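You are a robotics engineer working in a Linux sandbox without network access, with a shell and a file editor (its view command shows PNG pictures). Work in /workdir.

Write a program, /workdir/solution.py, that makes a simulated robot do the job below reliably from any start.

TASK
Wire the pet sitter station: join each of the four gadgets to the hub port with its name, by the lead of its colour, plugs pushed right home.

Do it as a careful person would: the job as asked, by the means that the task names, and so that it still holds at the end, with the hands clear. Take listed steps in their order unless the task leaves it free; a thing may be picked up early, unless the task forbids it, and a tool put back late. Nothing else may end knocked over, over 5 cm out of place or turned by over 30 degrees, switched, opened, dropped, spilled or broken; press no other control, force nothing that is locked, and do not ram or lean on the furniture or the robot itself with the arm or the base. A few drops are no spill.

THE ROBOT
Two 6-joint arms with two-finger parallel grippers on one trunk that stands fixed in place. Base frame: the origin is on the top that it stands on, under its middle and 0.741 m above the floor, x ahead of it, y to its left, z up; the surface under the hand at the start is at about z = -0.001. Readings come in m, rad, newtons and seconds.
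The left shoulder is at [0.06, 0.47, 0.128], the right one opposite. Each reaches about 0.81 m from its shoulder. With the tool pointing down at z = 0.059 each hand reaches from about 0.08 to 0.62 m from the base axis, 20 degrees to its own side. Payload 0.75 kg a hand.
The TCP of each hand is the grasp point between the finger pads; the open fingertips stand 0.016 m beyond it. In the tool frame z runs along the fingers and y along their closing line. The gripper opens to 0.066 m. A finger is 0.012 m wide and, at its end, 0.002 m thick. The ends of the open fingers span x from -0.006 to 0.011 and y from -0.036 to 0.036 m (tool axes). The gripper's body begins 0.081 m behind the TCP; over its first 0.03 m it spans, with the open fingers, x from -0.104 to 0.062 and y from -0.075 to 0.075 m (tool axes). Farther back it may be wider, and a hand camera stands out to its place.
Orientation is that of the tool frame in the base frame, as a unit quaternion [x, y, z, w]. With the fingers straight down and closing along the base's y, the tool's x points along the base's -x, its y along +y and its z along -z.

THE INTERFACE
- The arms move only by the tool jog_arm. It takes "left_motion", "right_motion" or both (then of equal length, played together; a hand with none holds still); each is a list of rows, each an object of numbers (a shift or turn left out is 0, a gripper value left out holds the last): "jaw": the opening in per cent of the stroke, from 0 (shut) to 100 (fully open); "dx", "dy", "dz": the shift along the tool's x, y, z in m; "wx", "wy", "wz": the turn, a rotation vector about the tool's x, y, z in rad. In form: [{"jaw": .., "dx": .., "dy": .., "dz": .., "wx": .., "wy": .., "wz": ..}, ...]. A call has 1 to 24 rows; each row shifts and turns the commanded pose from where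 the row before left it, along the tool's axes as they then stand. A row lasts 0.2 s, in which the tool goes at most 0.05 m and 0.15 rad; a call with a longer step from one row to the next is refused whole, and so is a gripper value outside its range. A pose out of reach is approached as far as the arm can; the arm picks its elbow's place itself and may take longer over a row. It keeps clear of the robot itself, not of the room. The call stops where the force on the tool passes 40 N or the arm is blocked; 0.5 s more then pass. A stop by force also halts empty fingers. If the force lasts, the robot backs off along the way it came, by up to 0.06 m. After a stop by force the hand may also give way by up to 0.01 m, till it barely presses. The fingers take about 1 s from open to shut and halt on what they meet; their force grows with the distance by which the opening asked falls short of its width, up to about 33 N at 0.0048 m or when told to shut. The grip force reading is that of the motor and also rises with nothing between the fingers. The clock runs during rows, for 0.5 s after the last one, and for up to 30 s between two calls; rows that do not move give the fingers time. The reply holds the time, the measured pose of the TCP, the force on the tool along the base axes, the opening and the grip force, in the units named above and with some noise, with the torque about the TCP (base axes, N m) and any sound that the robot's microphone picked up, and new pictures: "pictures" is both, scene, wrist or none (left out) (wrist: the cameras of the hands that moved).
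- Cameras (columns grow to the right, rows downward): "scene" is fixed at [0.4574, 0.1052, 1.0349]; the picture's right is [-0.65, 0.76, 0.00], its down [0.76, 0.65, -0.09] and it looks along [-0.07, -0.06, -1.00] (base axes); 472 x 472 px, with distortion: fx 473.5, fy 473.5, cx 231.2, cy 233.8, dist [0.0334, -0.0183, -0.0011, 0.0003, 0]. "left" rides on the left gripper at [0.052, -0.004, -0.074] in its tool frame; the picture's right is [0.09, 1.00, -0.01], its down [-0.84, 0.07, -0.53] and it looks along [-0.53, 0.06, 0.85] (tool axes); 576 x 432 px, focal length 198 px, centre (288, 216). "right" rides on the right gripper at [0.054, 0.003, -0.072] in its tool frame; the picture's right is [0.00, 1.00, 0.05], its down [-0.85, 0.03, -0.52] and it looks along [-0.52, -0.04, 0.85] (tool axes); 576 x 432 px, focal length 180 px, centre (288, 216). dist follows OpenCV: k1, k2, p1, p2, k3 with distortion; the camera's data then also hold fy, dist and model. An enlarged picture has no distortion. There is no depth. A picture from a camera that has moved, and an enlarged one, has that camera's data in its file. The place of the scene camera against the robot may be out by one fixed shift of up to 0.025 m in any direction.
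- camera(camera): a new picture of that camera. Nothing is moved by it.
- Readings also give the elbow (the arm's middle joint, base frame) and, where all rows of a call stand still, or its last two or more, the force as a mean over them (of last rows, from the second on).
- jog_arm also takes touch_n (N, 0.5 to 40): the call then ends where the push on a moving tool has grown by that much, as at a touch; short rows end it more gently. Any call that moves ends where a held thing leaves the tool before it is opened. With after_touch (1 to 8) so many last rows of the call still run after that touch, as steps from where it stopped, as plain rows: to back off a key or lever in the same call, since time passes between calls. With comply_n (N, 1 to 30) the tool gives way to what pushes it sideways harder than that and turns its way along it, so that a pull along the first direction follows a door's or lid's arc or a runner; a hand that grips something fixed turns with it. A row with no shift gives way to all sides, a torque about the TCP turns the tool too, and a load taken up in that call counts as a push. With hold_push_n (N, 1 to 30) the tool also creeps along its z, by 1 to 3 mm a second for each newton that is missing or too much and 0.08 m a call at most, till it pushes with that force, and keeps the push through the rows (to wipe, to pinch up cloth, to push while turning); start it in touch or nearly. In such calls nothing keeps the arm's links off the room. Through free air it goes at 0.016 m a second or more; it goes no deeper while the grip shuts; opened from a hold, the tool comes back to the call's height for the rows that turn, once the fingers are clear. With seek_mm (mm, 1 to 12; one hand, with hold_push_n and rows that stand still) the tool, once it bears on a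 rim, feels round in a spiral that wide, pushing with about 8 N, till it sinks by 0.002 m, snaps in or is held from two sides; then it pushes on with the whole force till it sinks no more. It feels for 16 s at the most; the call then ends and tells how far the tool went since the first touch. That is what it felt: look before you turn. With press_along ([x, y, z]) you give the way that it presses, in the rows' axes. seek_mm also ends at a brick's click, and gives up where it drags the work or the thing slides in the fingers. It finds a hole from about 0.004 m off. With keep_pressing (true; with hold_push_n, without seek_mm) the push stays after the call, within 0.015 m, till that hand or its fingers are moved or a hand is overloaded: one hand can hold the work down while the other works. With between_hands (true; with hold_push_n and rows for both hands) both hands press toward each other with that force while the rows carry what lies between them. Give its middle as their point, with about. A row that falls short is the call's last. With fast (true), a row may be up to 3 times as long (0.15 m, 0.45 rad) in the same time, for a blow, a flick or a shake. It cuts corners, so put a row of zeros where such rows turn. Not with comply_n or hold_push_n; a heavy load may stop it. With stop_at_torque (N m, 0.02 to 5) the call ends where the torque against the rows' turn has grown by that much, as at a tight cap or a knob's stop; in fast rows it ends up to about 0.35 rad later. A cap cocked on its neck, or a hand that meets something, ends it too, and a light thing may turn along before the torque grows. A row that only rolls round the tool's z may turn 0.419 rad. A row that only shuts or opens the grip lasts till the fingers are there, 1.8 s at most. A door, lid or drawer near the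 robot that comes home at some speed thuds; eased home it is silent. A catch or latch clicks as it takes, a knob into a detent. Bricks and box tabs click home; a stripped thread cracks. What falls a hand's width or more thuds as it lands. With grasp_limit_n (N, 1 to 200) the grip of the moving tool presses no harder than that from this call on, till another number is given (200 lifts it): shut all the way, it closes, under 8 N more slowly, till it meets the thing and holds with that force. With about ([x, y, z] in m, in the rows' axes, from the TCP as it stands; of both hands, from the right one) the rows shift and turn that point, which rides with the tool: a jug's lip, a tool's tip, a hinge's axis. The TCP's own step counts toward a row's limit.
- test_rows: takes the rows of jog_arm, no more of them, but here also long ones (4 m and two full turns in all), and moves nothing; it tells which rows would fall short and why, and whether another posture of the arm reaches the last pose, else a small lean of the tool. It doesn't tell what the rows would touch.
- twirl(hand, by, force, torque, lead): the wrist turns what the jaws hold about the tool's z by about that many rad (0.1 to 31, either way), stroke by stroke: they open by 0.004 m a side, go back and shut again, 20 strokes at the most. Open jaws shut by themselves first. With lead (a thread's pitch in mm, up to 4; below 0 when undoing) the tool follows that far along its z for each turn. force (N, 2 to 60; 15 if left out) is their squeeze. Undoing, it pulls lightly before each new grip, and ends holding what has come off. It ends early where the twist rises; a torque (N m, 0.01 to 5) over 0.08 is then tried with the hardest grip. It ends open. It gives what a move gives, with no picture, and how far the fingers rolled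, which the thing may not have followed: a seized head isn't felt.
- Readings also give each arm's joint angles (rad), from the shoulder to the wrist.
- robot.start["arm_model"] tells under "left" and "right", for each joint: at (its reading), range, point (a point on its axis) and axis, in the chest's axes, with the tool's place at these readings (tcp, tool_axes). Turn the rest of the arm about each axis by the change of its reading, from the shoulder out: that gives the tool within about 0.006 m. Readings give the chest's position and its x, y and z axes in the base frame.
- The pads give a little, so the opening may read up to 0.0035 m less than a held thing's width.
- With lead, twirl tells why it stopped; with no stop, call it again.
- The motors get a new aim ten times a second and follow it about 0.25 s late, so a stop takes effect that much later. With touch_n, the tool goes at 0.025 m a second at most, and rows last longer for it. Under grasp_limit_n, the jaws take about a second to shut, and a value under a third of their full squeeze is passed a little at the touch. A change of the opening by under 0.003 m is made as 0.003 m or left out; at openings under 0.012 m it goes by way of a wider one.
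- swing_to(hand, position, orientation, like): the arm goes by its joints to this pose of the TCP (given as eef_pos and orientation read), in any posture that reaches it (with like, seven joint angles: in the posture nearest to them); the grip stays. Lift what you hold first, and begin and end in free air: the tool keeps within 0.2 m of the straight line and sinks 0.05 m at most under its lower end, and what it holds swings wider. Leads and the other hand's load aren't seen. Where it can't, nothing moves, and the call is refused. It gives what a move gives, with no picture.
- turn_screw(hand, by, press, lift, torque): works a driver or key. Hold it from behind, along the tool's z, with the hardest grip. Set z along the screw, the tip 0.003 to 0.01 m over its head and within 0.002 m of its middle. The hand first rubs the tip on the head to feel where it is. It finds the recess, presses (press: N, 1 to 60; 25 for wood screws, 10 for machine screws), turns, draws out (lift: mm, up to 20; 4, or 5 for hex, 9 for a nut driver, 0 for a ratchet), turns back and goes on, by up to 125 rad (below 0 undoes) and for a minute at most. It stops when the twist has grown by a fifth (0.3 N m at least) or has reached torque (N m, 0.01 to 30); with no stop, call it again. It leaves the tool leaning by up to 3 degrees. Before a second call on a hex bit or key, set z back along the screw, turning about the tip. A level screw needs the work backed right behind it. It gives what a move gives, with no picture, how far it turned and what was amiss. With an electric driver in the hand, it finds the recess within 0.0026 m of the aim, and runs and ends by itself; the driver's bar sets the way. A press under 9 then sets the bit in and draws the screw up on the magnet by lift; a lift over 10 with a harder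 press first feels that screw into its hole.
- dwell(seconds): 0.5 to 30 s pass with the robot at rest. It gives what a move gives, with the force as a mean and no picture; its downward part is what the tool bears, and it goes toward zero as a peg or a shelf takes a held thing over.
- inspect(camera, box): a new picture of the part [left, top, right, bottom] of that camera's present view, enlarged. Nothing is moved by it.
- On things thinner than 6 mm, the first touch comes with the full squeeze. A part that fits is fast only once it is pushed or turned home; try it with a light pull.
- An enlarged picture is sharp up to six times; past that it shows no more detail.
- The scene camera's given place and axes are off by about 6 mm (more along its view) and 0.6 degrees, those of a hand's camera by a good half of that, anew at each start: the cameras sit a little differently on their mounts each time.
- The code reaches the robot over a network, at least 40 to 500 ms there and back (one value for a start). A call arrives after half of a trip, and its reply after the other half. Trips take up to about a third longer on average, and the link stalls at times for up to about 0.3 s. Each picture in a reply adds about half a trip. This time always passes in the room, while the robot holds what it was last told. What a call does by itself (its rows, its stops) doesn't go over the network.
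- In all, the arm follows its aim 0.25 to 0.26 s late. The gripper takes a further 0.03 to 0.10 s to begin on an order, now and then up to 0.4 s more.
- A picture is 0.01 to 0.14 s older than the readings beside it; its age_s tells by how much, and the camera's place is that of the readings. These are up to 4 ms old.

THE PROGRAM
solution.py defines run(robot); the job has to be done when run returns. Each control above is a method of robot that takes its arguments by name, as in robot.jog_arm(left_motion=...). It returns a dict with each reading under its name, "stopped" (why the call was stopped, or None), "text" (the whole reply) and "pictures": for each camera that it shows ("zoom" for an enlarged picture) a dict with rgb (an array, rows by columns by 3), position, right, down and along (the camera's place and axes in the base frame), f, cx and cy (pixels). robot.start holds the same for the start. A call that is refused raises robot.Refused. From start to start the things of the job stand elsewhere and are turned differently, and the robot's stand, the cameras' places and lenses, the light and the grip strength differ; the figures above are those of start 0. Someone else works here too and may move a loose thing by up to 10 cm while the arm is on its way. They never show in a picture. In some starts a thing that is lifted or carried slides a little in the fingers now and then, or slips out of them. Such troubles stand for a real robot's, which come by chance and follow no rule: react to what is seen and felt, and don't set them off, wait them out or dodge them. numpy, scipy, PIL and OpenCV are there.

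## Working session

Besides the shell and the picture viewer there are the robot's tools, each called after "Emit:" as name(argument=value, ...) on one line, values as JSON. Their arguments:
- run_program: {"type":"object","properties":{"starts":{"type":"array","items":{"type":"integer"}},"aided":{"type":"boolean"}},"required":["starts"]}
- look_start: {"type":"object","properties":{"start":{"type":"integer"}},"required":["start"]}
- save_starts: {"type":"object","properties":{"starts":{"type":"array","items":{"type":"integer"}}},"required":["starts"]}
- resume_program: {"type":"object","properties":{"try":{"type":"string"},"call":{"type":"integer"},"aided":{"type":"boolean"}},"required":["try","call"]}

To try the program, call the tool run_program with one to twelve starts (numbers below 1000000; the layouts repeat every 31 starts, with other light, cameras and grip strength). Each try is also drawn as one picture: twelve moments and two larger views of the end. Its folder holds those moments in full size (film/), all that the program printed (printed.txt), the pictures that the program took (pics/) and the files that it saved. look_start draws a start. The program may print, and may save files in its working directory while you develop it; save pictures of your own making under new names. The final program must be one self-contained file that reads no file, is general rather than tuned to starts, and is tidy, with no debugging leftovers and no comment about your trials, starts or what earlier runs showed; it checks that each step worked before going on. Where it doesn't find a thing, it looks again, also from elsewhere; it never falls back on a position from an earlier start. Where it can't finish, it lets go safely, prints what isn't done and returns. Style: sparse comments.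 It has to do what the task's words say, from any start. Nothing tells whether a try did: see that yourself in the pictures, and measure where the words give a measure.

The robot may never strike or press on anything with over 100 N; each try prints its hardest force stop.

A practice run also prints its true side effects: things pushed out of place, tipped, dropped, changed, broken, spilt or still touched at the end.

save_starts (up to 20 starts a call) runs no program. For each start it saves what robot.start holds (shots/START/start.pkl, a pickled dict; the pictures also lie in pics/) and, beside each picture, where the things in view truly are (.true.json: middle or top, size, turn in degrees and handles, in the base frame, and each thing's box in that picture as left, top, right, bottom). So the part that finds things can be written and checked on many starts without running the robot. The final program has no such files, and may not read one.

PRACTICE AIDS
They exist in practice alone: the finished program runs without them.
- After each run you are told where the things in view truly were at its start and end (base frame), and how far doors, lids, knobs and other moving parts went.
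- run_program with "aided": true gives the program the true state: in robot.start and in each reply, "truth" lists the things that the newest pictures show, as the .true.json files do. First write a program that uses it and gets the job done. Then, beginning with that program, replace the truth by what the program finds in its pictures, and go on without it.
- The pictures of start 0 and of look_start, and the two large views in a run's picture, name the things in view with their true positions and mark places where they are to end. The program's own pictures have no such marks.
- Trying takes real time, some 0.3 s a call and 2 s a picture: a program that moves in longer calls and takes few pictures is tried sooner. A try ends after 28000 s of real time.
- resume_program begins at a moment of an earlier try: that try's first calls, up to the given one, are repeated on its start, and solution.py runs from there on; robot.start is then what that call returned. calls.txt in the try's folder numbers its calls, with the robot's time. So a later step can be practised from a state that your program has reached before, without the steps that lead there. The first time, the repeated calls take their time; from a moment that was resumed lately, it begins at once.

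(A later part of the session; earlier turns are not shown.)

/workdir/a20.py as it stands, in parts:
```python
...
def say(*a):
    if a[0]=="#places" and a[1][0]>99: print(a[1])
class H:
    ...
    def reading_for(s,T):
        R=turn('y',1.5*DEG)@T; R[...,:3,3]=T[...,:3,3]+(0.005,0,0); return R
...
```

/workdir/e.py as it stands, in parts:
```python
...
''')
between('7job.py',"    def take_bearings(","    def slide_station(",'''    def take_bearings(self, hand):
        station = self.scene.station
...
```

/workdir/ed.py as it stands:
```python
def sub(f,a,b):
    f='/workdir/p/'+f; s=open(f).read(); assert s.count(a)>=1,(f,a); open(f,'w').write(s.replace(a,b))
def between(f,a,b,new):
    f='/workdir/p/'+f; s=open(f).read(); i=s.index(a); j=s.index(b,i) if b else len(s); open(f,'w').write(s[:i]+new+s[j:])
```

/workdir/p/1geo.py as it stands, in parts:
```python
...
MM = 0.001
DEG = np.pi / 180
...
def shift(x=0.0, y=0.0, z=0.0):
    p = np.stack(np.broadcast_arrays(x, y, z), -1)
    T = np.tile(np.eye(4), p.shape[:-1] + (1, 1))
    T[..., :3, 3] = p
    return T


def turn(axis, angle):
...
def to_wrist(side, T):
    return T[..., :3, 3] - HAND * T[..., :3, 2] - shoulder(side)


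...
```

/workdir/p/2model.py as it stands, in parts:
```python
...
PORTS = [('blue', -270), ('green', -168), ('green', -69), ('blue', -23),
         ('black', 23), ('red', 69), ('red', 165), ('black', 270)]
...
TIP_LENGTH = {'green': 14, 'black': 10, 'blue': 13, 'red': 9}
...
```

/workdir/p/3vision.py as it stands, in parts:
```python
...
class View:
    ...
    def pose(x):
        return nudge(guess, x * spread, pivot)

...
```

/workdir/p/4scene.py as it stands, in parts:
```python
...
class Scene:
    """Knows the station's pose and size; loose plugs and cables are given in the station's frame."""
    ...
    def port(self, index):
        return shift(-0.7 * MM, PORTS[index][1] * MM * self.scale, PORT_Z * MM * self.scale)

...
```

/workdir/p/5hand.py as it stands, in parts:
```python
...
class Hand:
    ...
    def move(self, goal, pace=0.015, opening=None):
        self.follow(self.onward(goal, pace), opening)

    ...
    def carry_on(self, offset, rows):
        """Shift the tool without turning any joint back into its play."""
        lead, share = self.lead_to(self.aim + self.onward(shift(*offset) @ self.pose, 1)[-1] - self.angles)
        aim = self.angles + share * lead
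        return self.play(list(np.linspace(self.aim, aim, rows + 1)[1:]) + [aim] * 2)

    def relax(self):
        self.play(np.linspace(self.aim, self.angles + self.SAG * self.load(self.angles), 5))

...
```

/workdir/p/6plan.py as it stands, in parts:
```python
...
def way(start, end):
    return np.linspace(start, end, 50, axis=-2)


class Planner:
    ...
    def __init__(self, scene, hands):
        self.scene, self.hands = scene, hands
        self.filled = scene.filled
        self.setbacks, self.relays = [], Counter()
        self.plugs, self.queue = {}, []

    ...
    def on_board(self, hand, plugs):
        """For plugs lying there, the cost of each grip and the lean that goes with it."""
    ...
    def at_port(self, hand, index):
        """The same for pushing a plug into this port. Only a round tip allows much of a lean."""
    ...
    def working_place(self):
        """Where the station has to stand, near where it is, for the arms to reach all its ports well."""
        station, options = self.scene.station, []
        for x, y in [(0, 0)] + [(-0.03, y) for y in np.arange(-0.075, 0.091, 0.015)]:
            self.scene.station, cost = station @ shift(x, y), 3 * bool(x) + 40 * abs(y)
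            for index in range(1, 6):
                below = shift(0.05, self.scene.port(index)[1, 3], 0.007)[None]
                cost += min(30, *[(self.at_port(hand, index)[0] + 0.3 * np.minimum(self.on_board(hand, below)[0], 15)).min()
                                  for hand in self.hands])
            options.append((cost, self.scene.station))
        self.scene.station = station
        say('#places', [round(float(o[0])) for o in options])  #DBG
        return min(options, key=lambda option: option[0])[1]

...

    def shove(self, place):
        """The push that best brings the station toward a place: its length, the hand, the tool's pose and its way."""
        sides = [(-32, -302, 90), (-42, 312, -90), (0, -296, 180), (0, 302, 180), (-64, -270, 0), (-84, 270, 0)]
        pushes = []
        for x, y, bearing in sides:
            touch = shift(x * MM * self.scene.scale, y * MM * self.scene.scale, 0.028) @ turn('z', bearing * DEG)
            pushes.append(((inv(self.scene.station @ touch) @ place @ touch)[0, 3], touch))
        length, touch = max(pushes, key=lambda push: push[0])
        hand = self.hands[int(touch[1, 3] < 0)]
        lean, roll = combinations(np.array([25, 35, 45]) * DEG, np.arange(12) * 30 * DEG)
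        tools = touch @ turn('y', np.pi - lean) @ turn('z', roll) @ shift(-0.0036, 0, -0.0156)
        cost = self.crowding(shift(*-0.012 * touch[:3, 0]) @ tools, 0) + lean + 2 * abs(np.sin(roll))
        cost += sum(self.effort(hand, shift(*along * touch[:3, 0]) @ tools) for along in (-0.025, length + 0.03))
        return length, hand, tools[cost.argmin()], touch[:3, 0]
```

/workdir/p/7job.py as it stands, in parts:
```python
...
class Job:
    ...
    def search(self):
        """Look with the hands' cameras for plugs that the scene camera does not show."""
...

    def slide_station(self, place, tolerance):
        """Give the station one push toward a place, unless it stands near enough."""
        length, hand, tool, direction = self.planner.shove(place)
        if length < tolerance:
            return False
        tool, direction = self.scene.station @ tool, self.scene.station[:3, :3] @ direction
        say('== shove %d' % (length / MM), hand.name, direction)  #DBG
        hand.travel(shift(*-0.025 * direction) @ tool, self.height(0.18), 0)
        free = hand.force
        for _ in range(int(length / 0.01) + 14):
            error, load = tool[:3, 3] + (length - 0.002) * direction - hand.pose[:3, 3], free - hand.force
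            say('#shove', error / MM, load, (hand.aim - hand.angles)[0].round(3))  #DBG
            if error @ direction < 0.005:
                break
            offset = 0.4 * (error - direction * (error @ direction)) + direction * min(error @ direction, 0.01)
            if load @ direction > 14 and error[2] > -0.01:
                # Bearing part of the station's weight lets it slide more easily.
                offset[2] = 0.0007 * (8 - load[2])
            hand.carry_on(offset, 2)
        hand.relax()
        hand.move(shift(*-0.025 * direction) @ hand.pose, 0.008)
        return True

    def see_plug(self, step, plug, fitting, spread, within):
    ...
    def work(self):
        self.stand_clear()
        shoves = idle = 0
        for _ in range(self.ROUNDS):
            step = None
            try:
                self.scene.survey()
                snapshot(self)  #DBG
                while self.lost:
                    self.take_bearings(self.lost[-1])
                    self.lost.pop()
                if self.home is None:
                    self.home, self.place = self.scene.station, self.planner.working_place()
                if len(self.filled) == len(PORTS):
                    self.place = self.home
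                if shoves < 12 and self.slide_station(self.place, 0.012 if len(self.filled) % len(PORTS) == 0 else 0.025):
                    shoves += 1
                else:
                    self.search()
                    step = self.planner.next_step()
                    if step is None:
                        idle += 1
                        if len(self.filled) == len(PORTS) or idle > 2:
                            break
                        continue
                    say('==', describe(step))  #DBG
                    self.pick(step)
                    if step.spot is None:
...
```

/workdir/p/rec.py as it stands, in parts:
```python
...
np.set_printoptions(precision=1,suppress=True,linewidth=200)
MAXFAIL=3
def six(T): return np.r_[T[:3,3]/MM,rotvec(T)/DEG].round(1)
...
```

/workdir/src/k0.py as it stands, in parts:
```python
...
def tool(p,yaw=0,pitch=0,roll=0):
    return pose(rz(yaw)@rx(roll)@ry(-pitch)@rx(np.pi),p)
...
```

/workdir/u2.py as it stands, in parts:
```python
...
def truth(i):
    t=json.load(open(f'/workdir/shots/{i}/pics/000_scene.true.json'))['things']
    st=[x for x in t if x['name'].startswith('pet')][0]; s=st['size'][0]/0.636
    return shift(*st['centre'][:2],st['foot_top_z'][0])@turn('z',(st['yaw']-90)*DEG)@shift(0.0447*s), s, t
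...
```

```bash
cd /workdir && ./lg -a 020_* | grep -v -E "#shove|#places|searched" | sed 's/\[\[.*//' | awk '!/#survey/ || !s[$3 $5 $6]++' | cut -d' ' -f2- | tr '\n' ';' | sed 's/;020/\n020/g; s/bearings //g; s/#//g' | cut -c1-1100; ./lg -a 020_start19 | grep -E "shove" | head -36 | cut -c1-60 | paste - - -
```

```text
020_start10;survey q0.91 s0.972 [333.5 60 4 0 0 1.3] ;face 0.99 [6.8 12.1 2.8 0 4.1 -1.9];left True 0.22 [7.1 -11.9 -2.8] [0 -4.1 1.9];face 0.98 [7.1 10.9 2.9 0.2 4.1 -2];left True 0.27 [7.4 -10.7 -2.9] [0.3 -4.1 2];face 0.98 [6.2 12.5 3 -0.7 4 -2.2];left True 0.16 [6.5 -12.4 -3] [-0.6 -4 2.2];face 0.90 [5.5 3.3 -0.5 4.3 1.8 5.1];right True -0.22 [5.6 -3.1 0.6] [4.3 -1.7 -5.1];face 0.93 [6.5 1.9 -0.3 3.7 2.2 4.5];right True -0.27 [6.5 -1.8 0.3] [3.7 -2.1 -4.5];face 0.91 [5.2 3.1 -1.1 4.3 1.3 4.9];right True -0.16 [5.3 -3 1.1] [4.4 -1.2 -4.9];found [7, 1, 9, 7, 6]
020_start16;survey q0.91 s0.976 [222.2 44.2 4 0 0 -5.8] ;face 0.91 [-10.5 2.7 -3.3 2.5 0.3 2.6];left True 0.22 [-10.7 -1.6 3.3] [2.5 -0.6 -2.6];face 0.91 [-11.7 2.6 -4.3 1.9 0.5 2];left True 0.27 [-11.9 -1.4 4.3] [1.8 -0.7 -2];face 0.98 [-9.9 2.3 -3 2.3 0.9 2.3];left True 0.16 [-10.1 -1.2 3] [2.2 -1.1 -2.3];face 0.89 [-8.9 15.6 -3.7 -1.6 1.5 0.6];right True -0.22 [-10.4 -14.6 3.7] [-1.7 -1.3 -0.6];face 0.94 [-9 15.1 -3.4 -2.1 1.3 0.2];right True -0.27 [-10.6 -14 3.4] [-2.2 -1.1 -0.2];face 0.86 [-9.5 15.1 -3.7 -1.8 2.1 0.6];right True -0.16 [-10.9 -14.1 3.8] [-2 -1.9 -0.6];found [3, 4, 8, 2, 1, 2, 5]
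020_start19;survey q0.92 s0.974 [472.1 29.1 4 0 0 4.2] ;face 0.98 [-3.3 -2.3 -6.4 -2.8 -0.1 -2.2];left True 0.22 [-3.4 2.1 6.4] [-2.8 -0.1 2.3];face 0.99 [-4.1 -2.4 -6.6 -2.9 0.4 -2.4];left True 0.27 [-4.3 2.1 6.6] [-2.9 -0.6 2.4];face 1.00 [-3.1 -2.8 -6.9 -2.7 -0.4 -1.8];left True 0.16 [-3.4 2.5 6.9] [-2.7 0.1 1.8];face 0.95 [-0.9 -1.3 -5.4 0.8 2.1 -1.2];right True -0.22 [-1.1 1.3 5.4] [0.9 -2 1.2];face 0.98 [-0.6 -2.1 -5.1 0.3 2 -1.7];right True -0.27 [-0.7 2 5.1] [0.5 -2 1.6];face 0.97 [-1.1 -2.5 -6.1 0.9 2.2 -1.4];right True -0.16 [-2 1.9 6.1] [0.9 -2.2 1.3];found [32, 2, 5, 7, 5, 5, 2, 5];== shove 90 right [-0.1 1 0];fit 0.55;survey q0.92 s0.974 [469.7 75.1 4 0 0 4.6] ;== shove 44 right [-0.1 1 0];fit 0.63;survey q0.95 s0.974 [465.4 114.7 4 0 0 4.7] ;== shove 31 right [-1 -0.1 0];survey q0.95 s0.974 [451.8 109.7 4 0 0 1.6] ;== shove 29 left [-1 0 0];fit 0.50;survey q0.97 s0.974 [433.8 111.1 4 0 0 4.9] 
020_start31;survey q0.93 s0.985 [345.3 62.4 4 0 0 -1.1] ;face 0.98 [-8.7 -2 2.3 -1.5 0.9 1.2];left True 0.22 [-8.7 2.2 -2.3] [-1.5 -0.8 -1.2];face 1.00 [-8.4 -2.7 2 -1.5 1.3 1.1];left True 0.27 [-8.3 2.9 -2] [-1.6 -1.3 -1.1];face 1.00 [-9.4 -2.1 2.3 -1.7 0.8 1.2];left True 0.16 [-9.3 2.2 -2.2] [-1.8 -0.8 -1.2];face 0.91 [-10.2 0.9 0.4 1.4 -0.7 0.3];right True -0.22 [-10.2 -0.7 -0.4] [1.4 0.7 -0.3];face 0.96 [-10.4 0.2 0.7 1.1 -0.6 0];right True -0.27 [-10.4 0 -0.6] [1.2 0.6 -0];face 0.96 [-10.8 1.5 -0.2 1.3 -0.3 0.2];right True -0.16 [-10.8 -1.2 0.2] [1.3 0.3 -0.2];found [2, 7, 6, 8, 4, 5, 4, 2]
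020_start40;survey q0.87 s0.994 [442.4 116.1 4 0 0 10.3] ;face 0.97 [15.2 -6.9 -7.4 -3.4 1.8 -0.8];left True 0.22 [13.8 9.4 7.4] [-3 -2.3 0.8];face 1.00 [15.5 -7.3 -7.6 -3.3 2.3 -0.8];left True 0.27 [14 9.9 7.6] [-2.9 -2.8 0.8];face 0.99 [14.3 -6.4 -7.8 -3.5 1.5 -0.6];left True 0.16 [12.9 8.8 7.8] [-3.2 -2.1 0.6];face 0.95 [18.2 -8.3 1.6 -4.7 2.8 -4.5];right True -0.22 [16.2 11.5 3] [-4.8 -4.2 3.1];face 0.98 [16.9 -8.2 -0.9 -4.9 2.6 -3.7];right True -0.27 [15 10.8 3.7] [-4.8 -3.7 2.9];face 0.96 [15.9 -8.6 5 -4.2 3.4 -5.3];right True -0.16 [14.6 11.7 2.1] [-4.7 -5.2 2.9];found [5, 9, 11, 8, 7, 9, 10];== shove 89 right [-0.2 1 0];survey q0.86 s0.994 [442.3 117.4 4 0 0 10.3] ;== shove 88 right [-0.2 1 0];survey q0.90 s0.994 [439.8 125 4 0 0 10.1] ;== shove 80 right [-0.2 1 0];survey q0.90 s0.994 [439.7 126.2 4 0 0 10.1] ;== shove 79 right [-0.2 1 0];survey q0.90 s0.994 [436.9 136.1 4 0 0 9.9] ;== shove 68 right [-0.2 1 0];survey q0.88 s0.994 [434.9 141.5 4 0 0 9.7] ;== shove 63 right [-0.2 1 0];survey q0.89 s0.994 [434.8 142.6 4 0 0 9.7] 
020_start41;survey q0.91 s0.967 [324.6 64.2 4 0 0 1.6] ;face 0.98 [-3.6 8 4.3 -0.5 3.9 -2];left True 0.22 [-3.4 -8.1 -4.3] [-0.5 -3.9 2];face 1.00 [-4 6.5 4.3 -0.3 4.2 -2.4];left True 0.27 [-3.9 -6.6 -4.3] [-0.2 -4.2 2.4];face 0.99 [-3.8 8.3 3.9 -1.1 3.9 -2.3];left True 0.16 [-3.6 -8.4 -3.9] [-1 -3.9 2.3];face 0.95 [-3.7 -3 1.4 4.6 1.8 5.2];right True -0.22 [-3.8 2.8 -1.4] [4.7 -1.6 -5.2];face 0.97 [-2.1 -4.4 1.7 4 2 4.6];right True -0.27 [-2.2 4.3 -1.7] [4 -1.9 -4.6];face 0.95 [-4.5 -2.8 0.2 4.7 1.6 4.9];right True -0.16 [-4.5 2.7 -0.2] [4.8 -1.5 -4.9];found [89, 2, 1, 4, 6, 7]
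020_start50;survey q0.94 s0.972 [462.4 28.3 4 0 0 3.8] ;face 0.98 [-12.6 -1 -5.7 -2.5 -0.6 -1.6];left True 0.22 [-12.6 0.2 5.7] [-2.6 0.5 1.6];face 0.99 [-13.1 -0.9 -5.6 -2.7 -0.1 -1.7];left True 0.27 [-13.1 -0.1 5.8] [-2.7 0 1.7];face 0.99 [-12.7 -1.5 -6.1 -2.5 -0.8 -1.2];left True 0.16 [-12.8 0.6 6.1] [-2.5 0.6 1.1];face 0.86 [-11.9 -0.8 -5.8 0.6 2 -0.6];right True -0.22 [-12 -0.1 5.8] [0.7 -2 0.6];face 0.92 [-11.7 -0.9 -5.6 0.1 2.1 -0.8];right True -0.27 [-11.7 0.2 5.8] [0.2 -2.1 0.8];face 0.79 [-12 -1.2 -7.3 0.7 2.2 -0.6];right True -0.16 [-12.6 0.1 6.3] [0.8 -2.2 0.5];found [12, 4, 6, 3, 6, 5, 2, 3];== shove 90 right [-0.1 1 0];fit 0.55;survey q0.92 s0.972 [460.5 74.1 4 0 0 4.4] ;== shove 44 right [-0.1 1 0];fit 0.57;survey q0.93 s0.972 [457.8 110.9 4 0 0 4.6] ;== shove 34 right [-1 -0.1 0];survey q0.96 s0.972 [442.2 105.6 4 0 0 1.3] ;== shove 28 left [-1 0 0];survey q0.92 s0.972 [426.5 106.9 4 0 0 4.1] 
020_start56;survey q0.96 s0.938 [250 25.9 4 0 0 -0.4] ;face 0.98 [-10.9 -10.1 -3.6 -0.5 -1 -1.8];left True 0.22 [-10.8 10.2 3.6] [-0.5 1 1.8];face 0.99 [-11.8 -8.7 -3.9 -0.5 -0.9 -1.4];left True 0.27 [-11.7 8.9 3.8] [-0.5 0.9 1.4];face 1.00 [-9.9 -10.2 -3.6 -0.1 -0.9 -1.4];left True 0.16 [-9.8 10.3 3.6] [-0.1 0.9 1.4];face 0.98 [-4.9 -1.6 -1.7 -1.1 2.4 -2];right True -0.22 [-4.9 1.6 1.7] [-1.1 -2.4 2];face 0.98 [-4.4 -2.2 -1.6 -1.7 2.1 -2.6];right True -0.27 [-4.4 2.2 1.7] [-1.7 -2.1 2.5];face 0.99 [-6.4 -2.1 -1.5 -1.2 3 -1.8];right True -0.16 [-6.4 2.1 1.4] [-1.2 -3 1.8];found [6, 3, 3, 360, 4, 2, 1, 7];
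43 == shove 90 right [-0.1 1 0]	45 #shove [-6.4 111.1 1.8] [0 0 0] 0.0	46 #shove [-3.1 102.7 3.4] [2.7 0.9 0.8] 0.003
47 #shove [-3 93.5 3.6] [4.2 1.2 0.9] 0.004	48 #shove [-6.5 90.8 2.9] [4.2 3.7 0.9] 0.02	49 #shove [-10.2 90.3 2.6] [3.8 7.3 1.2] 0.04
50 #shove [-11.6 90.2 2.8] [2.4 10.7 1.4] 0.06	51 #shove [-13.1 90.2 2.9] [2.8 14.4 1] 0.08	52 #shove [-12.8 90.1 3.4] [1.2 16.9 2] 0.101
53 #shove [-12.7 90 3.1] [0.9 20 2.8] 0.117	54 #shove [-12.8 90 3.4] [0.2 21.6 4.1] 0.118	55 #shove [-12.2 85.1 1.1] [0 18.7 4.1] 0.11
56 #shove [-12.2 81.7 -1.1] [-0.7 18.7 5.7] 0.112	57 #shove [-11.6 75.7 -3.4] [-0.6 18.2 3.9] 0.108	58 #shove [-10.8 69.6 -5.8] [-1.7 17.7 4.8] 0.106
59 #shove [-8.9 63.3 -8.9] [0 18.5 4.6] 0.103	60 #shove [-8 58.3 -11] [0.1 18.7 4.4] 0.109	61 #shove [-9.1 55 -11.8] [3.3 21.2 1.3] 0.112
62 #shove [-11.9 49.7 -12.3] [2 19.9 0.8] 0.11	63 #shove [-12.5 48.7 -12.1] [6.2 25 -5.6] 0.118	64 #shove [-14.7 45.9 -11.9] [5.1 23.9 -7.2] 0.116
65 #shove [-16.9 45.5 -11] [6.5 25.5 -12.5] 0.118	66 #shove [-18.8 45.3 -9.9] [5.4 25.6 -14.4] 0.121	67 #shove [-17.8 45.5 -9.2] [-5.3 17.8 -1.1] 0.119
79 == shove 44 right [-0.1 1 0]	81 #shove [-5.1 66.8 0.6] [0 0 0] 0.004	82 #shove [-0.1 57.8 4.6] [3.1 0.9 0.5] 0.002
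83 #shove [-1.3 48.2 3.5] [4.1 1.4 1.3] 0.005	84 #shove [-4.4 45.8 3.3] [3.9 4.4 0.9] 0.02	85 #shove [-7.8 45.4 3.3] [3.9 7.6 0.9] 0.039
86 #shove [-9.6 45.1 3.4] [3.6 10.6 1.1] 0.059	87 #shove [-11 45 4.3] [3.5 14.1 1.2] 0.079	88 #shove [-11.8 45 4.2] [2 17.4 1.1] 0.098
89 #shove [-10.9 44.8 5.1] [0.7 19.9 2.1] 0.116	90 #shove [-11.7 44.2 3.1] [0.6 20.7 2.5] 0.119	91 #shove [-10.1 38.4 1.7] [-0.3 17.9 4.8] 0.108
```

```bash
cd /workdir && cat > a24.py <<'E'
exec(open("a20.py").read().split("for i in map")[0])
for i in (8,9,15,17,19,21,23,27,29):
    S,s,t=truth(i+31); sc=Scene.__new__(Scene); sc.scale=s; sc.filled=set(); pl=Planner(sc,[H('left'),H('right')])
    for x,y in ((-0.03,0),(-0.04,0)):
        sc.station=S@shift(x,y); out=[]
        for idx in range(1,6):
            best=[]
            for h in pl.hands:
                c,l=pl.at_port(h,idx); b=pl.on_board(h,shift(0.05,sc.port(idx)[1,3],0.007)[None])[0][0]; g=(c+0.3*np.minimum(b,15)).argmin()
                T=h.reading_for(sc.station@sc.port(idx)@shift((TIP_LENGTH[PORTS[idx][0]]+3)*MM)@l[g]@pl.GRIPS[g])
                best.append((c[g]+0.3*min(b[g],15),'%d:%s%d x%d c%.1f+%.0f s%d'%(idx,h.name[0],round(pl.PITCH[g]/DEG),six(l[g])[3],c[g],b[g],norm(to_wrist(h.side,T))/MM)))
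            out.append(min(best)[1])
        print(i,x,' | '.join(out))
E
python3 a24.py; ./lg -a 020_start40 | grep -E "shove|places" | head -26 | cut -c1-70 | paste - -
```

```text
8 -0.03 1:r-16 x25 c2.5+inf s589 | 2:l-4 x-20 c0.8+6 s576 | 3:l0 x-1 c1.4+2 s586 | 4:l-4 x0 c0.0+0 s562 | 5:l-8 x0 c0.0+0 s538
8 -0.04 1:r-8 x5 c3.2+6 s591 | 2:l-4 x-20 c0.7+6 s570 | 3:l0 x0 c1.0+1 s583 | 4:l-4 x0 c0.0+0 s556 | 5:l-8 x0 c0.0+0 s532
9 -0.03 1:r-12 x25 c3.5+inf s583 | 2:l-4 x-10 c0.4+2 s576 | 3:l-4 x0 c0.0+0 s569 | 4:l-8 x0 c0.0+0 s541 | 5:l-8 x0 c0.0+0 s507
9 -0.04 1:r-16 x25 c2.3+inf s587 | 2:l-4 x-10 c0.3+2 s571 | 3:l-4 x0 c0.0+0 s564 | 4:l-8 x0 c0.0+0 s535 | 5:l-8 x0 c0.0+0 s500
15 -0.03 1:r-12 x0 c0.1+1 s569 | 2:r0 x5 c2.4+3 s587 | 3:l8 x-2 c4.4+2 s590 | 4:l-4 x-5 c0.3+2 s575 | 5:l-4 x0 c0.0+0 s555
15 -0.04 1:r-12 x0 c0.1+0 s561 | 2:r-4 x5 c1.6+3 s591 | 3:l4 x-2 c3.7+2 s593 | 4:l-4 x-5 c0.2+2 s568 | 5:l-8 x0 c0.0+0 s558
17 -0.03 1:r-12 x5 c1.0+3 s584 | 2:l0 x-20 c1.7+7 s577 | 3:l4 x0 c2.4+2 s586 | 4:l-4 x0 c0.1+1 s574 | 5:l-8 x0 c0.0+0 s555
17 -0.04 1:r-16 x10 c0.3+3 s576 | 2:l-4 x-20 c1.0+7 s580 | 3:l0 x-1 c1.6+2 s587 | 4:l-4 x0 c0.1+0 s567 | 5:l-8 x0 c0.0+0 s547
19 -0.03 1:r-8 x5 c2.4+3 s581 | 2:r8 x5 c5.7+5 s591 | 3:l16 x-4 c8.1+7 s597 | 4:l0 x-15 c1.3+3 s566 | 5:l0 x0 c0.6+1 s574
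19 -0.04 1:r-12 x5 c0.9+3 s585 | 2:r4 x5 c4.3+5 s594 | 3:l16 x-3 c7.2+6 s593 | 4:l-4 x-15 c0.5+4 s570 | 5:l-4 x0 c0.2+1 s576
21 -0.03 1:r-16 x10 c0.3+3 s575 | 2:l4 x-20 c2.4+6 s574 | 3:l4 x-2 c3.0+2 s590 | 4:l-4 x-5 c0.2+2 s568 | 5:l-4 x0 c0.0+0 s550
21 -0.04 1:r-12 x5 c0.3+2 s567 | 2:l0 x-20 c1.7+6 s576 | 3:l4 x-1 c2.3+2 s585 | 4:l-4 x0 c0.1+1 s574 | 5:l-8 x0 c0.0+0 s554
23 -0.03 1:r-16 x0 c0.0+0 s545 | 2:r-4 x5 c0.1+1 s569 | 3:r4 x2 c3.2+2 s592 | 4:l8 x-15 c3.1+3 s565 | 5:l4 x0 c1.6+2 s581
23 -0.04 1:r-16 x0 c0.0+0 s538 | 2:r-4 x5 c0.1+1 s563 | 3:r4 x2 c2.4+2 s589 | 4:l4 x-15 c2.1+3 s568 | 5:l4 x0 c1.2+1 s575
27 -0.03 1:r-8 x5 c2.5+3 s582 | 2:r8 x0 c2.7+4 s587 | 3:r12 x2 c5.6+4 s596 | 4:l-4 x-10 c0.4+2 s578 | 5:l-4 x0 c0.0+1 s573
27 -0.04 1:r-12 x5 c1.0+5 s586 | 2:r8 x0 c2.2+2 s579 | 3:r12 x0 c4.4+3 s592 | 4:l-4 x-10 c0.3+2 s573 | 5:l-4 x0 c0.0+0 s568
29 -0.03 1:r-16 x0 c0.0+0 s557 | 2:r-4 x5 c0.6+2 s580 | 3:r8 x3 c4.8+2 s591 | 4:l0 x-20 c1.6+6 s570 | 5:l0 x-1 c1.5+2 s586
29 -0.04 1:r-16 x0 c0.0+0 s549 | 2:r-4 x5 c0.3+2 s573 | 3:r8 x2 c4.1+2 s588 | 4:l-4 x-20 c0.8+7 s574 | 5:l0 x0 c1.0+2 s580
44 #places [13, 19, 18, 15, 13, 13, 11, 12, 12, 11, 11, 11, 9]	44 == shove 89 right [-0.2 1 0]
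46 #shove [-18.6 108.8 -0.2] [0 0 0] -0.001	47 #shove [-16 101.6 2.6] [1.6 0.6 0.2] 0.003
48 #shove [-13.3 93.4 4] [3.8 2.9 0.8] 0.006	49 #shove [-17.1 92.4 4.2] [3.3 5.5 0.1] 0.025
50 #shove [-20.6 91.8 4.3] [2.6 8.5 0.6] 0.045	51 #shove [-22.3 91.3 4.3] [1.8 12.2 -0] 0.064
52 #shove [-23.8 90.8 4.2] [0.5 15.1 -0.6] 0.084	53 #shove [-23.7 90.5 4.3] [-0.9 17.3 -0.1] 0.103
54 #shove [-22.5 90.3 4.3] [-2.8 19 2.2] 0.116	55 #shove [-23.9 90 2.6] [-2.5 20.3 3] 0.119
56 #shove [-26.6 89.6 -2] [-4.8 20.8 2.8] 0.12	57 #shove [-28.6 89.4 -7.6] [-6.4 20 2.2] 0.12
58 #shove [-30.4 89 -14.1] [-7.6 19.8 2] 0.119	59 #shove [-30.9 89.1 -10.2] [-7 17.4 1.9] 0.12
60 #shove [-29.4 89.5 -5.2] [-7.4 17.6 1.9] 0.118	61 #shove [-28.4 89.9 -8.7] [-7.7 17.6 2.1] 0.119
62 #shove [-28.8 89.8 -14.3] [-7.3 17.7 1.8] 0.118	63 #shove [-28.9 89.8 -11.4] [-6 18 -1.4] 0.118
64 #shove [-29.1 90.2 -11.3] [-5.6 20.8 -3.6] 0.12	65 #shove [-29.3 90.3 -11.2] [-4.3 24.5 -7.8] 0.12
66 #shove [-29.6 90.6 -11.2] [-1.3 22.6 -9.7] 0.12	67 #shove [-30.5 91.2 -10.4] [1.6 25.2 -13.4] 0.12
75 == shove 88 right [-0.2 1 0]	77 #shove [-18.4 107.8 0.8] [0 0 0] 0.001
```

```bash
cd /workdir && cat > e.py <<'E'
from ed import *
between('6plan.py',"    def shove(self, place):","        hand = self.hands[int(touch",'''    def shove(self, place, tolerance):
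        """The next push that brings the station toward a place, if it needs one: length, hand, tool's pose and way."""
        # Lengthwise pushes are the hardest, so they are made while the station stands nearest.
        sides = [(0, -296, 28, 180), (0, 302, 28, 180), (-76, -318, 9, 90), (-72, 312, 28, -90), (-64, -270, 28, 0), (-84, 270, 28, 0)]
        for side in sides:
            touch = shift(*np.array(side[:3]) * MM * self.scene.scale) @ turn('z', side[3] * DEG)
            length = (inv(self.scene.station @ touch) @ place @ touch)[0, 3]
            if length > tolerance and self.shoves[side] < 4:
                break
        else:
            return None
        self.shoves[side] += 1
''')
sub('6plan.py',"self.setbacks, self.relays = [], Counter()","self.setbacks, self.relays, self.shoves = [], Counter(), Counter()")
sub('6plan.py',"3 * bool(x) + 40 * abs(y)","3 * bool(x) + bool(y) + 90 * abs(y)")
between('7job.py',"    def slide_station(","        tool, direction = self.scene.station @ tool",'''    def slide_station(self, length, hand, tool, direction):
''')
between('7job.py',"            offset = 0.4 * (error","        hand.relax()\n        hand.move(shift(*-0.025",'''            hand.carry_on(0.4 * (error - direction * (error @ direction)) + direction * min(error @ direction, 0.01), 2)
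''')
sub('7job.py','''            error, load = tool[:3, 3] + (length - 0.002) * direction - hand.pose[:3, 3], free - hand.force
            say('#shove', error / MM, load,''','''            error = tool[:3, 3] + (length - 0.002) * direction - hand.pose[:3, 3]
            say('#shove', error / MM, hand.force,''')
sub('7job.py','''        free = hand.force
        for _ in range(int(length / 0.01) + 14):''','''        for _ in range(int(length / 0.01) + 12):''')
sub('7job.py','''@ hand.pose, 0.008)
        return True
''','''@ hand.pose, 0.008)
''')
between('7job.py',"                if shoves < 12 and","                else:\n                    self.search()",'''                shove = self.planner.shove(self.place, 0.025 if 0 < len(self.filled) < len(PORTS) else 0.012)
                if shove:
                    self.slide_station(*shove)
''')
sub('7job.py',"shoves = idle = 0","idle = 0")
sub('rec.py',"MAXFAIL=3","MAXFAIL=7")
E
python3 e.py; ./mk; python3 a20.py 19 17 29 23 27 8 9 15 21 11 18 2 | cut -c1-260
```

```text
built
19 13s 8 14 shift75 3L8/>(55,13,40) 0Lr24x-10/>(55,-56,-80) 7Rr32z20/>(90,-148,80) 7L-36x-10/x15 3L8/>(42,-22,0) 4L-24x-10/x-20 3L4/ 1R-12z-20/x30 0R-12x18/x1 2Rr0/>(42,-344,0) 2R4/x30 5L-8/ 6Lr-8/>(42,149,0) 6L-8/
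17 10s 8 14 shift0 3Lr4/>(70,60,40) 0Lr28/>(90,-80,-40) 5L-4/>(70,117,40) 7L12x-10/>(42,11,40) 7L-8/x10 3L8/>(30,-23,0) 4L-24x-10/x-25 3L4/x0 1R-12/x5 0R-8x18/ 2R-12z-10/x30 5L-8/ 6Lr-4/>(55,153,0) 6L-8/
29 8s 8 13 shift0 0Rr32z10/>(130,-236,20) 5L0/>(70,188,60) 7R8z10/x10>(30,-10,20) 7L-8x-18/x10 3Lr4/x-18>(30,-34,20) 4Rr28/>(55,11,80) 4L-8x-10/x-25 3R12/x2 1R-16/ 0R-4z-10/ 2R-4z-10/x5 5L0/x-1 6L-12/
23 12s 8 16 shift0 3Lr16/>(90,133,20) 5L12/>(70,162,40) 7Lr36/>(110,261,-60) 7Lr4/>(70,223,20) 7L-8/x10 0Rr20x10/>(90,-223,20) 3L12/x-10>(30,-22,0) 4Rr28/>(70,15,80) 4L-8x-10/x-25 3R8/x1 1R-16/ 0R-8z-10/ 2R-4z-10/x5 5L0/x-2 6Lr0/>(55,182,0) 6L-4/
27 14s 8 16 shift0 3Lr-4/>(90,110,80) 0Lr24/>(70,-13,-60) 5L-4/>(70,172,20) 7Rr36/z-10>(110,-82,80) 7L-36x-10/ 0R-8x18/>(42,-217,-20) 3L8/x-10>(30,-21,0) 4L-32x-18/x-30 1Rr16/>(42,-328,0) 3R16/ 1R-12z-10/x10 0R-8/x-1 2R8/ 5L-4/ 6Lr-4/>(55,155,-20) 6L-8/
8 15s 8 16 shift0 3L-4/>(90,97,20) 5L-4/>(70,128,40) 7L8x-10/>(42,35,0) 7L-8/ 0Lr4/x-10>(30,-68,0) 3L8/>(30,-22,0) 4L-32z10/x-25 3L4/x0 1Rr4/>(42,-248,-40) 1R-16/x25 0Rr12x10/>(70,-284,0) 0R-8/ 2R16z-10/x5 5L-8/ 6Lr-4/>(55,150,0) 6L-8/
9 13s 8 14 shift0 5L-8/>(55,212,20) 7L-4/ 0L-12/>(55,-92,80) 3L-16/>(70,-35,60) 4L-24/x-5 3L-4/ 1Rr28/>(90,-264,-40) 1R-12x10/x25 0Rr24/>(70,-308,20) 0R-8z-10/ 2R-4/x30 5L-8/ 6Lr-4/>(55,152,0) 6L-8/
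15 17s 8 15 shift0 5L-8/>(70,165,20) 7Rr28/>(90,-80,80) 7L-36z10/x5 0L12/z10>(42,-20,-40) 0R-12x10/>(55,-236,0) 3L0/x-10>(30,-23,0) 4L-28x-10/x-30 3L12/x-2 1Rr-4/>(70,-272,0) 1R-12/ 0R-12/ 2R0/x5 5L-8/ 6Lr-4/>(55,153,0) 6L-8/
21 13s 8 12 shift0 7L-4x-18/ 0L8/>(30,-20,-20) 0Rr-4x18/>(55,-224,0) 3L8/>(30,-22,0) 4L-28x-10/x-30 3L8/x-1 1R-16z-10/x10 0R-12/ 2R-16/x30 5L-8/ 6Lr-4/>(55,152,0) 6L-8/
11 11s 8 12 shift0 3Lr-4/>(70,74,20) 5L-8/>(70,126,40) 7L-4x-10/ 0L-4/x-10>(30,-66,0) 3L-8/>(55,-34,40) 4L-28/x-5 3L-8/x0 1R-12/x5 0R-4x10/ 2R-20/x30 5L-4/ 6L-8/
18 17s 8 15 shift0 7Lr24/>(90,106,-20) 7L-4z10/x5 0L12/>(42,-27,-20) 0R0x10/z-10>(130,-207,20) 3Lr8/>(30,-21,0) 4L-28x-10/x-25 3L4/x0 1Rr-24/>(55,-263,0) 1R-16/ 0R-4z-10/ 2Rr-4/>(42,-332,0) 2R-4/x5 5L-8z10/ 6Lr-4/>(55,143,0) 6L-8/
2 15s 8 13 shift0 5L-4/>(70,136,20) 7L0x-10/ 0L12/>(30,-22,-20) 0R8/>(130,-166,0) 3L4/x-10>(30,-33,20) 4L-36x-10/x-30 3R4z-10/x1 1R-16/ 0R0/ 2R-4z-10/x5 5L-4/ 6Lr-4/>(55,141,-20) 6L-4/
```

```bash
cd /workdir && sed -i 's/bool(y) + 90 \* abs(y)/bool(y) + 50 * abs(y)/' p/6plan.py && cat > a24.py <<'E'
exec(open("a20.py").read().split("for i in map")[0])
def say(*a): print(a[1],end=' ')
for i in (2,8,9,11,15,17,18,19,21,23,27,29):
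    S,s,t=truth(i+31); sc=Scene.__new__(Scene); sc.scale=s; sc.filled=set(); sc.station=S; pl=Planner(sc,[H('left'),H('right')])
    print(i,six(inv(S)@pl.working_place())[:2])
E
python3 a24.py; ./mk
```

```text
[9, 11, 10, 9, 9, 8, 6, 10, 9, 10, 10, 10, 11] 2 [-30.   0.]
[18, 22, 23, 23, 20, 18, 15, 15, 15, 15, 15, 14, 14] 8 [-30.  90.]
[16, 22, 20, 16, 16, 14, 12, 14, 13, 12, 13, 13, 11] 9 [-30.  90.]
[6, 11, 11, 10, 9, 7, 5, 7, 8, 9, 11, 10, 11] 11 [-30.   0.]
[19, 15, 14, 14, 13, 14, 12, 14, 12, 12, 12, 14, 14] 15 [-30.  45.]
[17, 18, 19, 19, 18, 15, 12, 13, 14, 13, 14, 15, 16] 17 [-30.   0.]
[7, 10, 9, 8, 8, 8, 6, 7, 8, 8, 8, 9, 10] 18 [-30.  -0.]
[44, 24, 25, 24, 24, 26, 27, 26, 25, 22, 21, 20, 20] 19 [-30.  90.]
[20, 17, 17, 17, 17, 17, 13, 13, 13, 14, 13, 15, 16] 21 [-30.  30.]
[20, 14, 15, 14, 13, 13, 14, 16, 19, 18, 19, 17, 17] 23 [-30. -15.]
[35, 23, 21, 20, 19, 19, 19, 23, 21, 20, 19, 18, 18] 27 [-30.  90.]
[22, 16, 17, 16, 16, 16, 15, 19, 20, 20, 19, 18, 17] 29 [-30.   0.]
built
```

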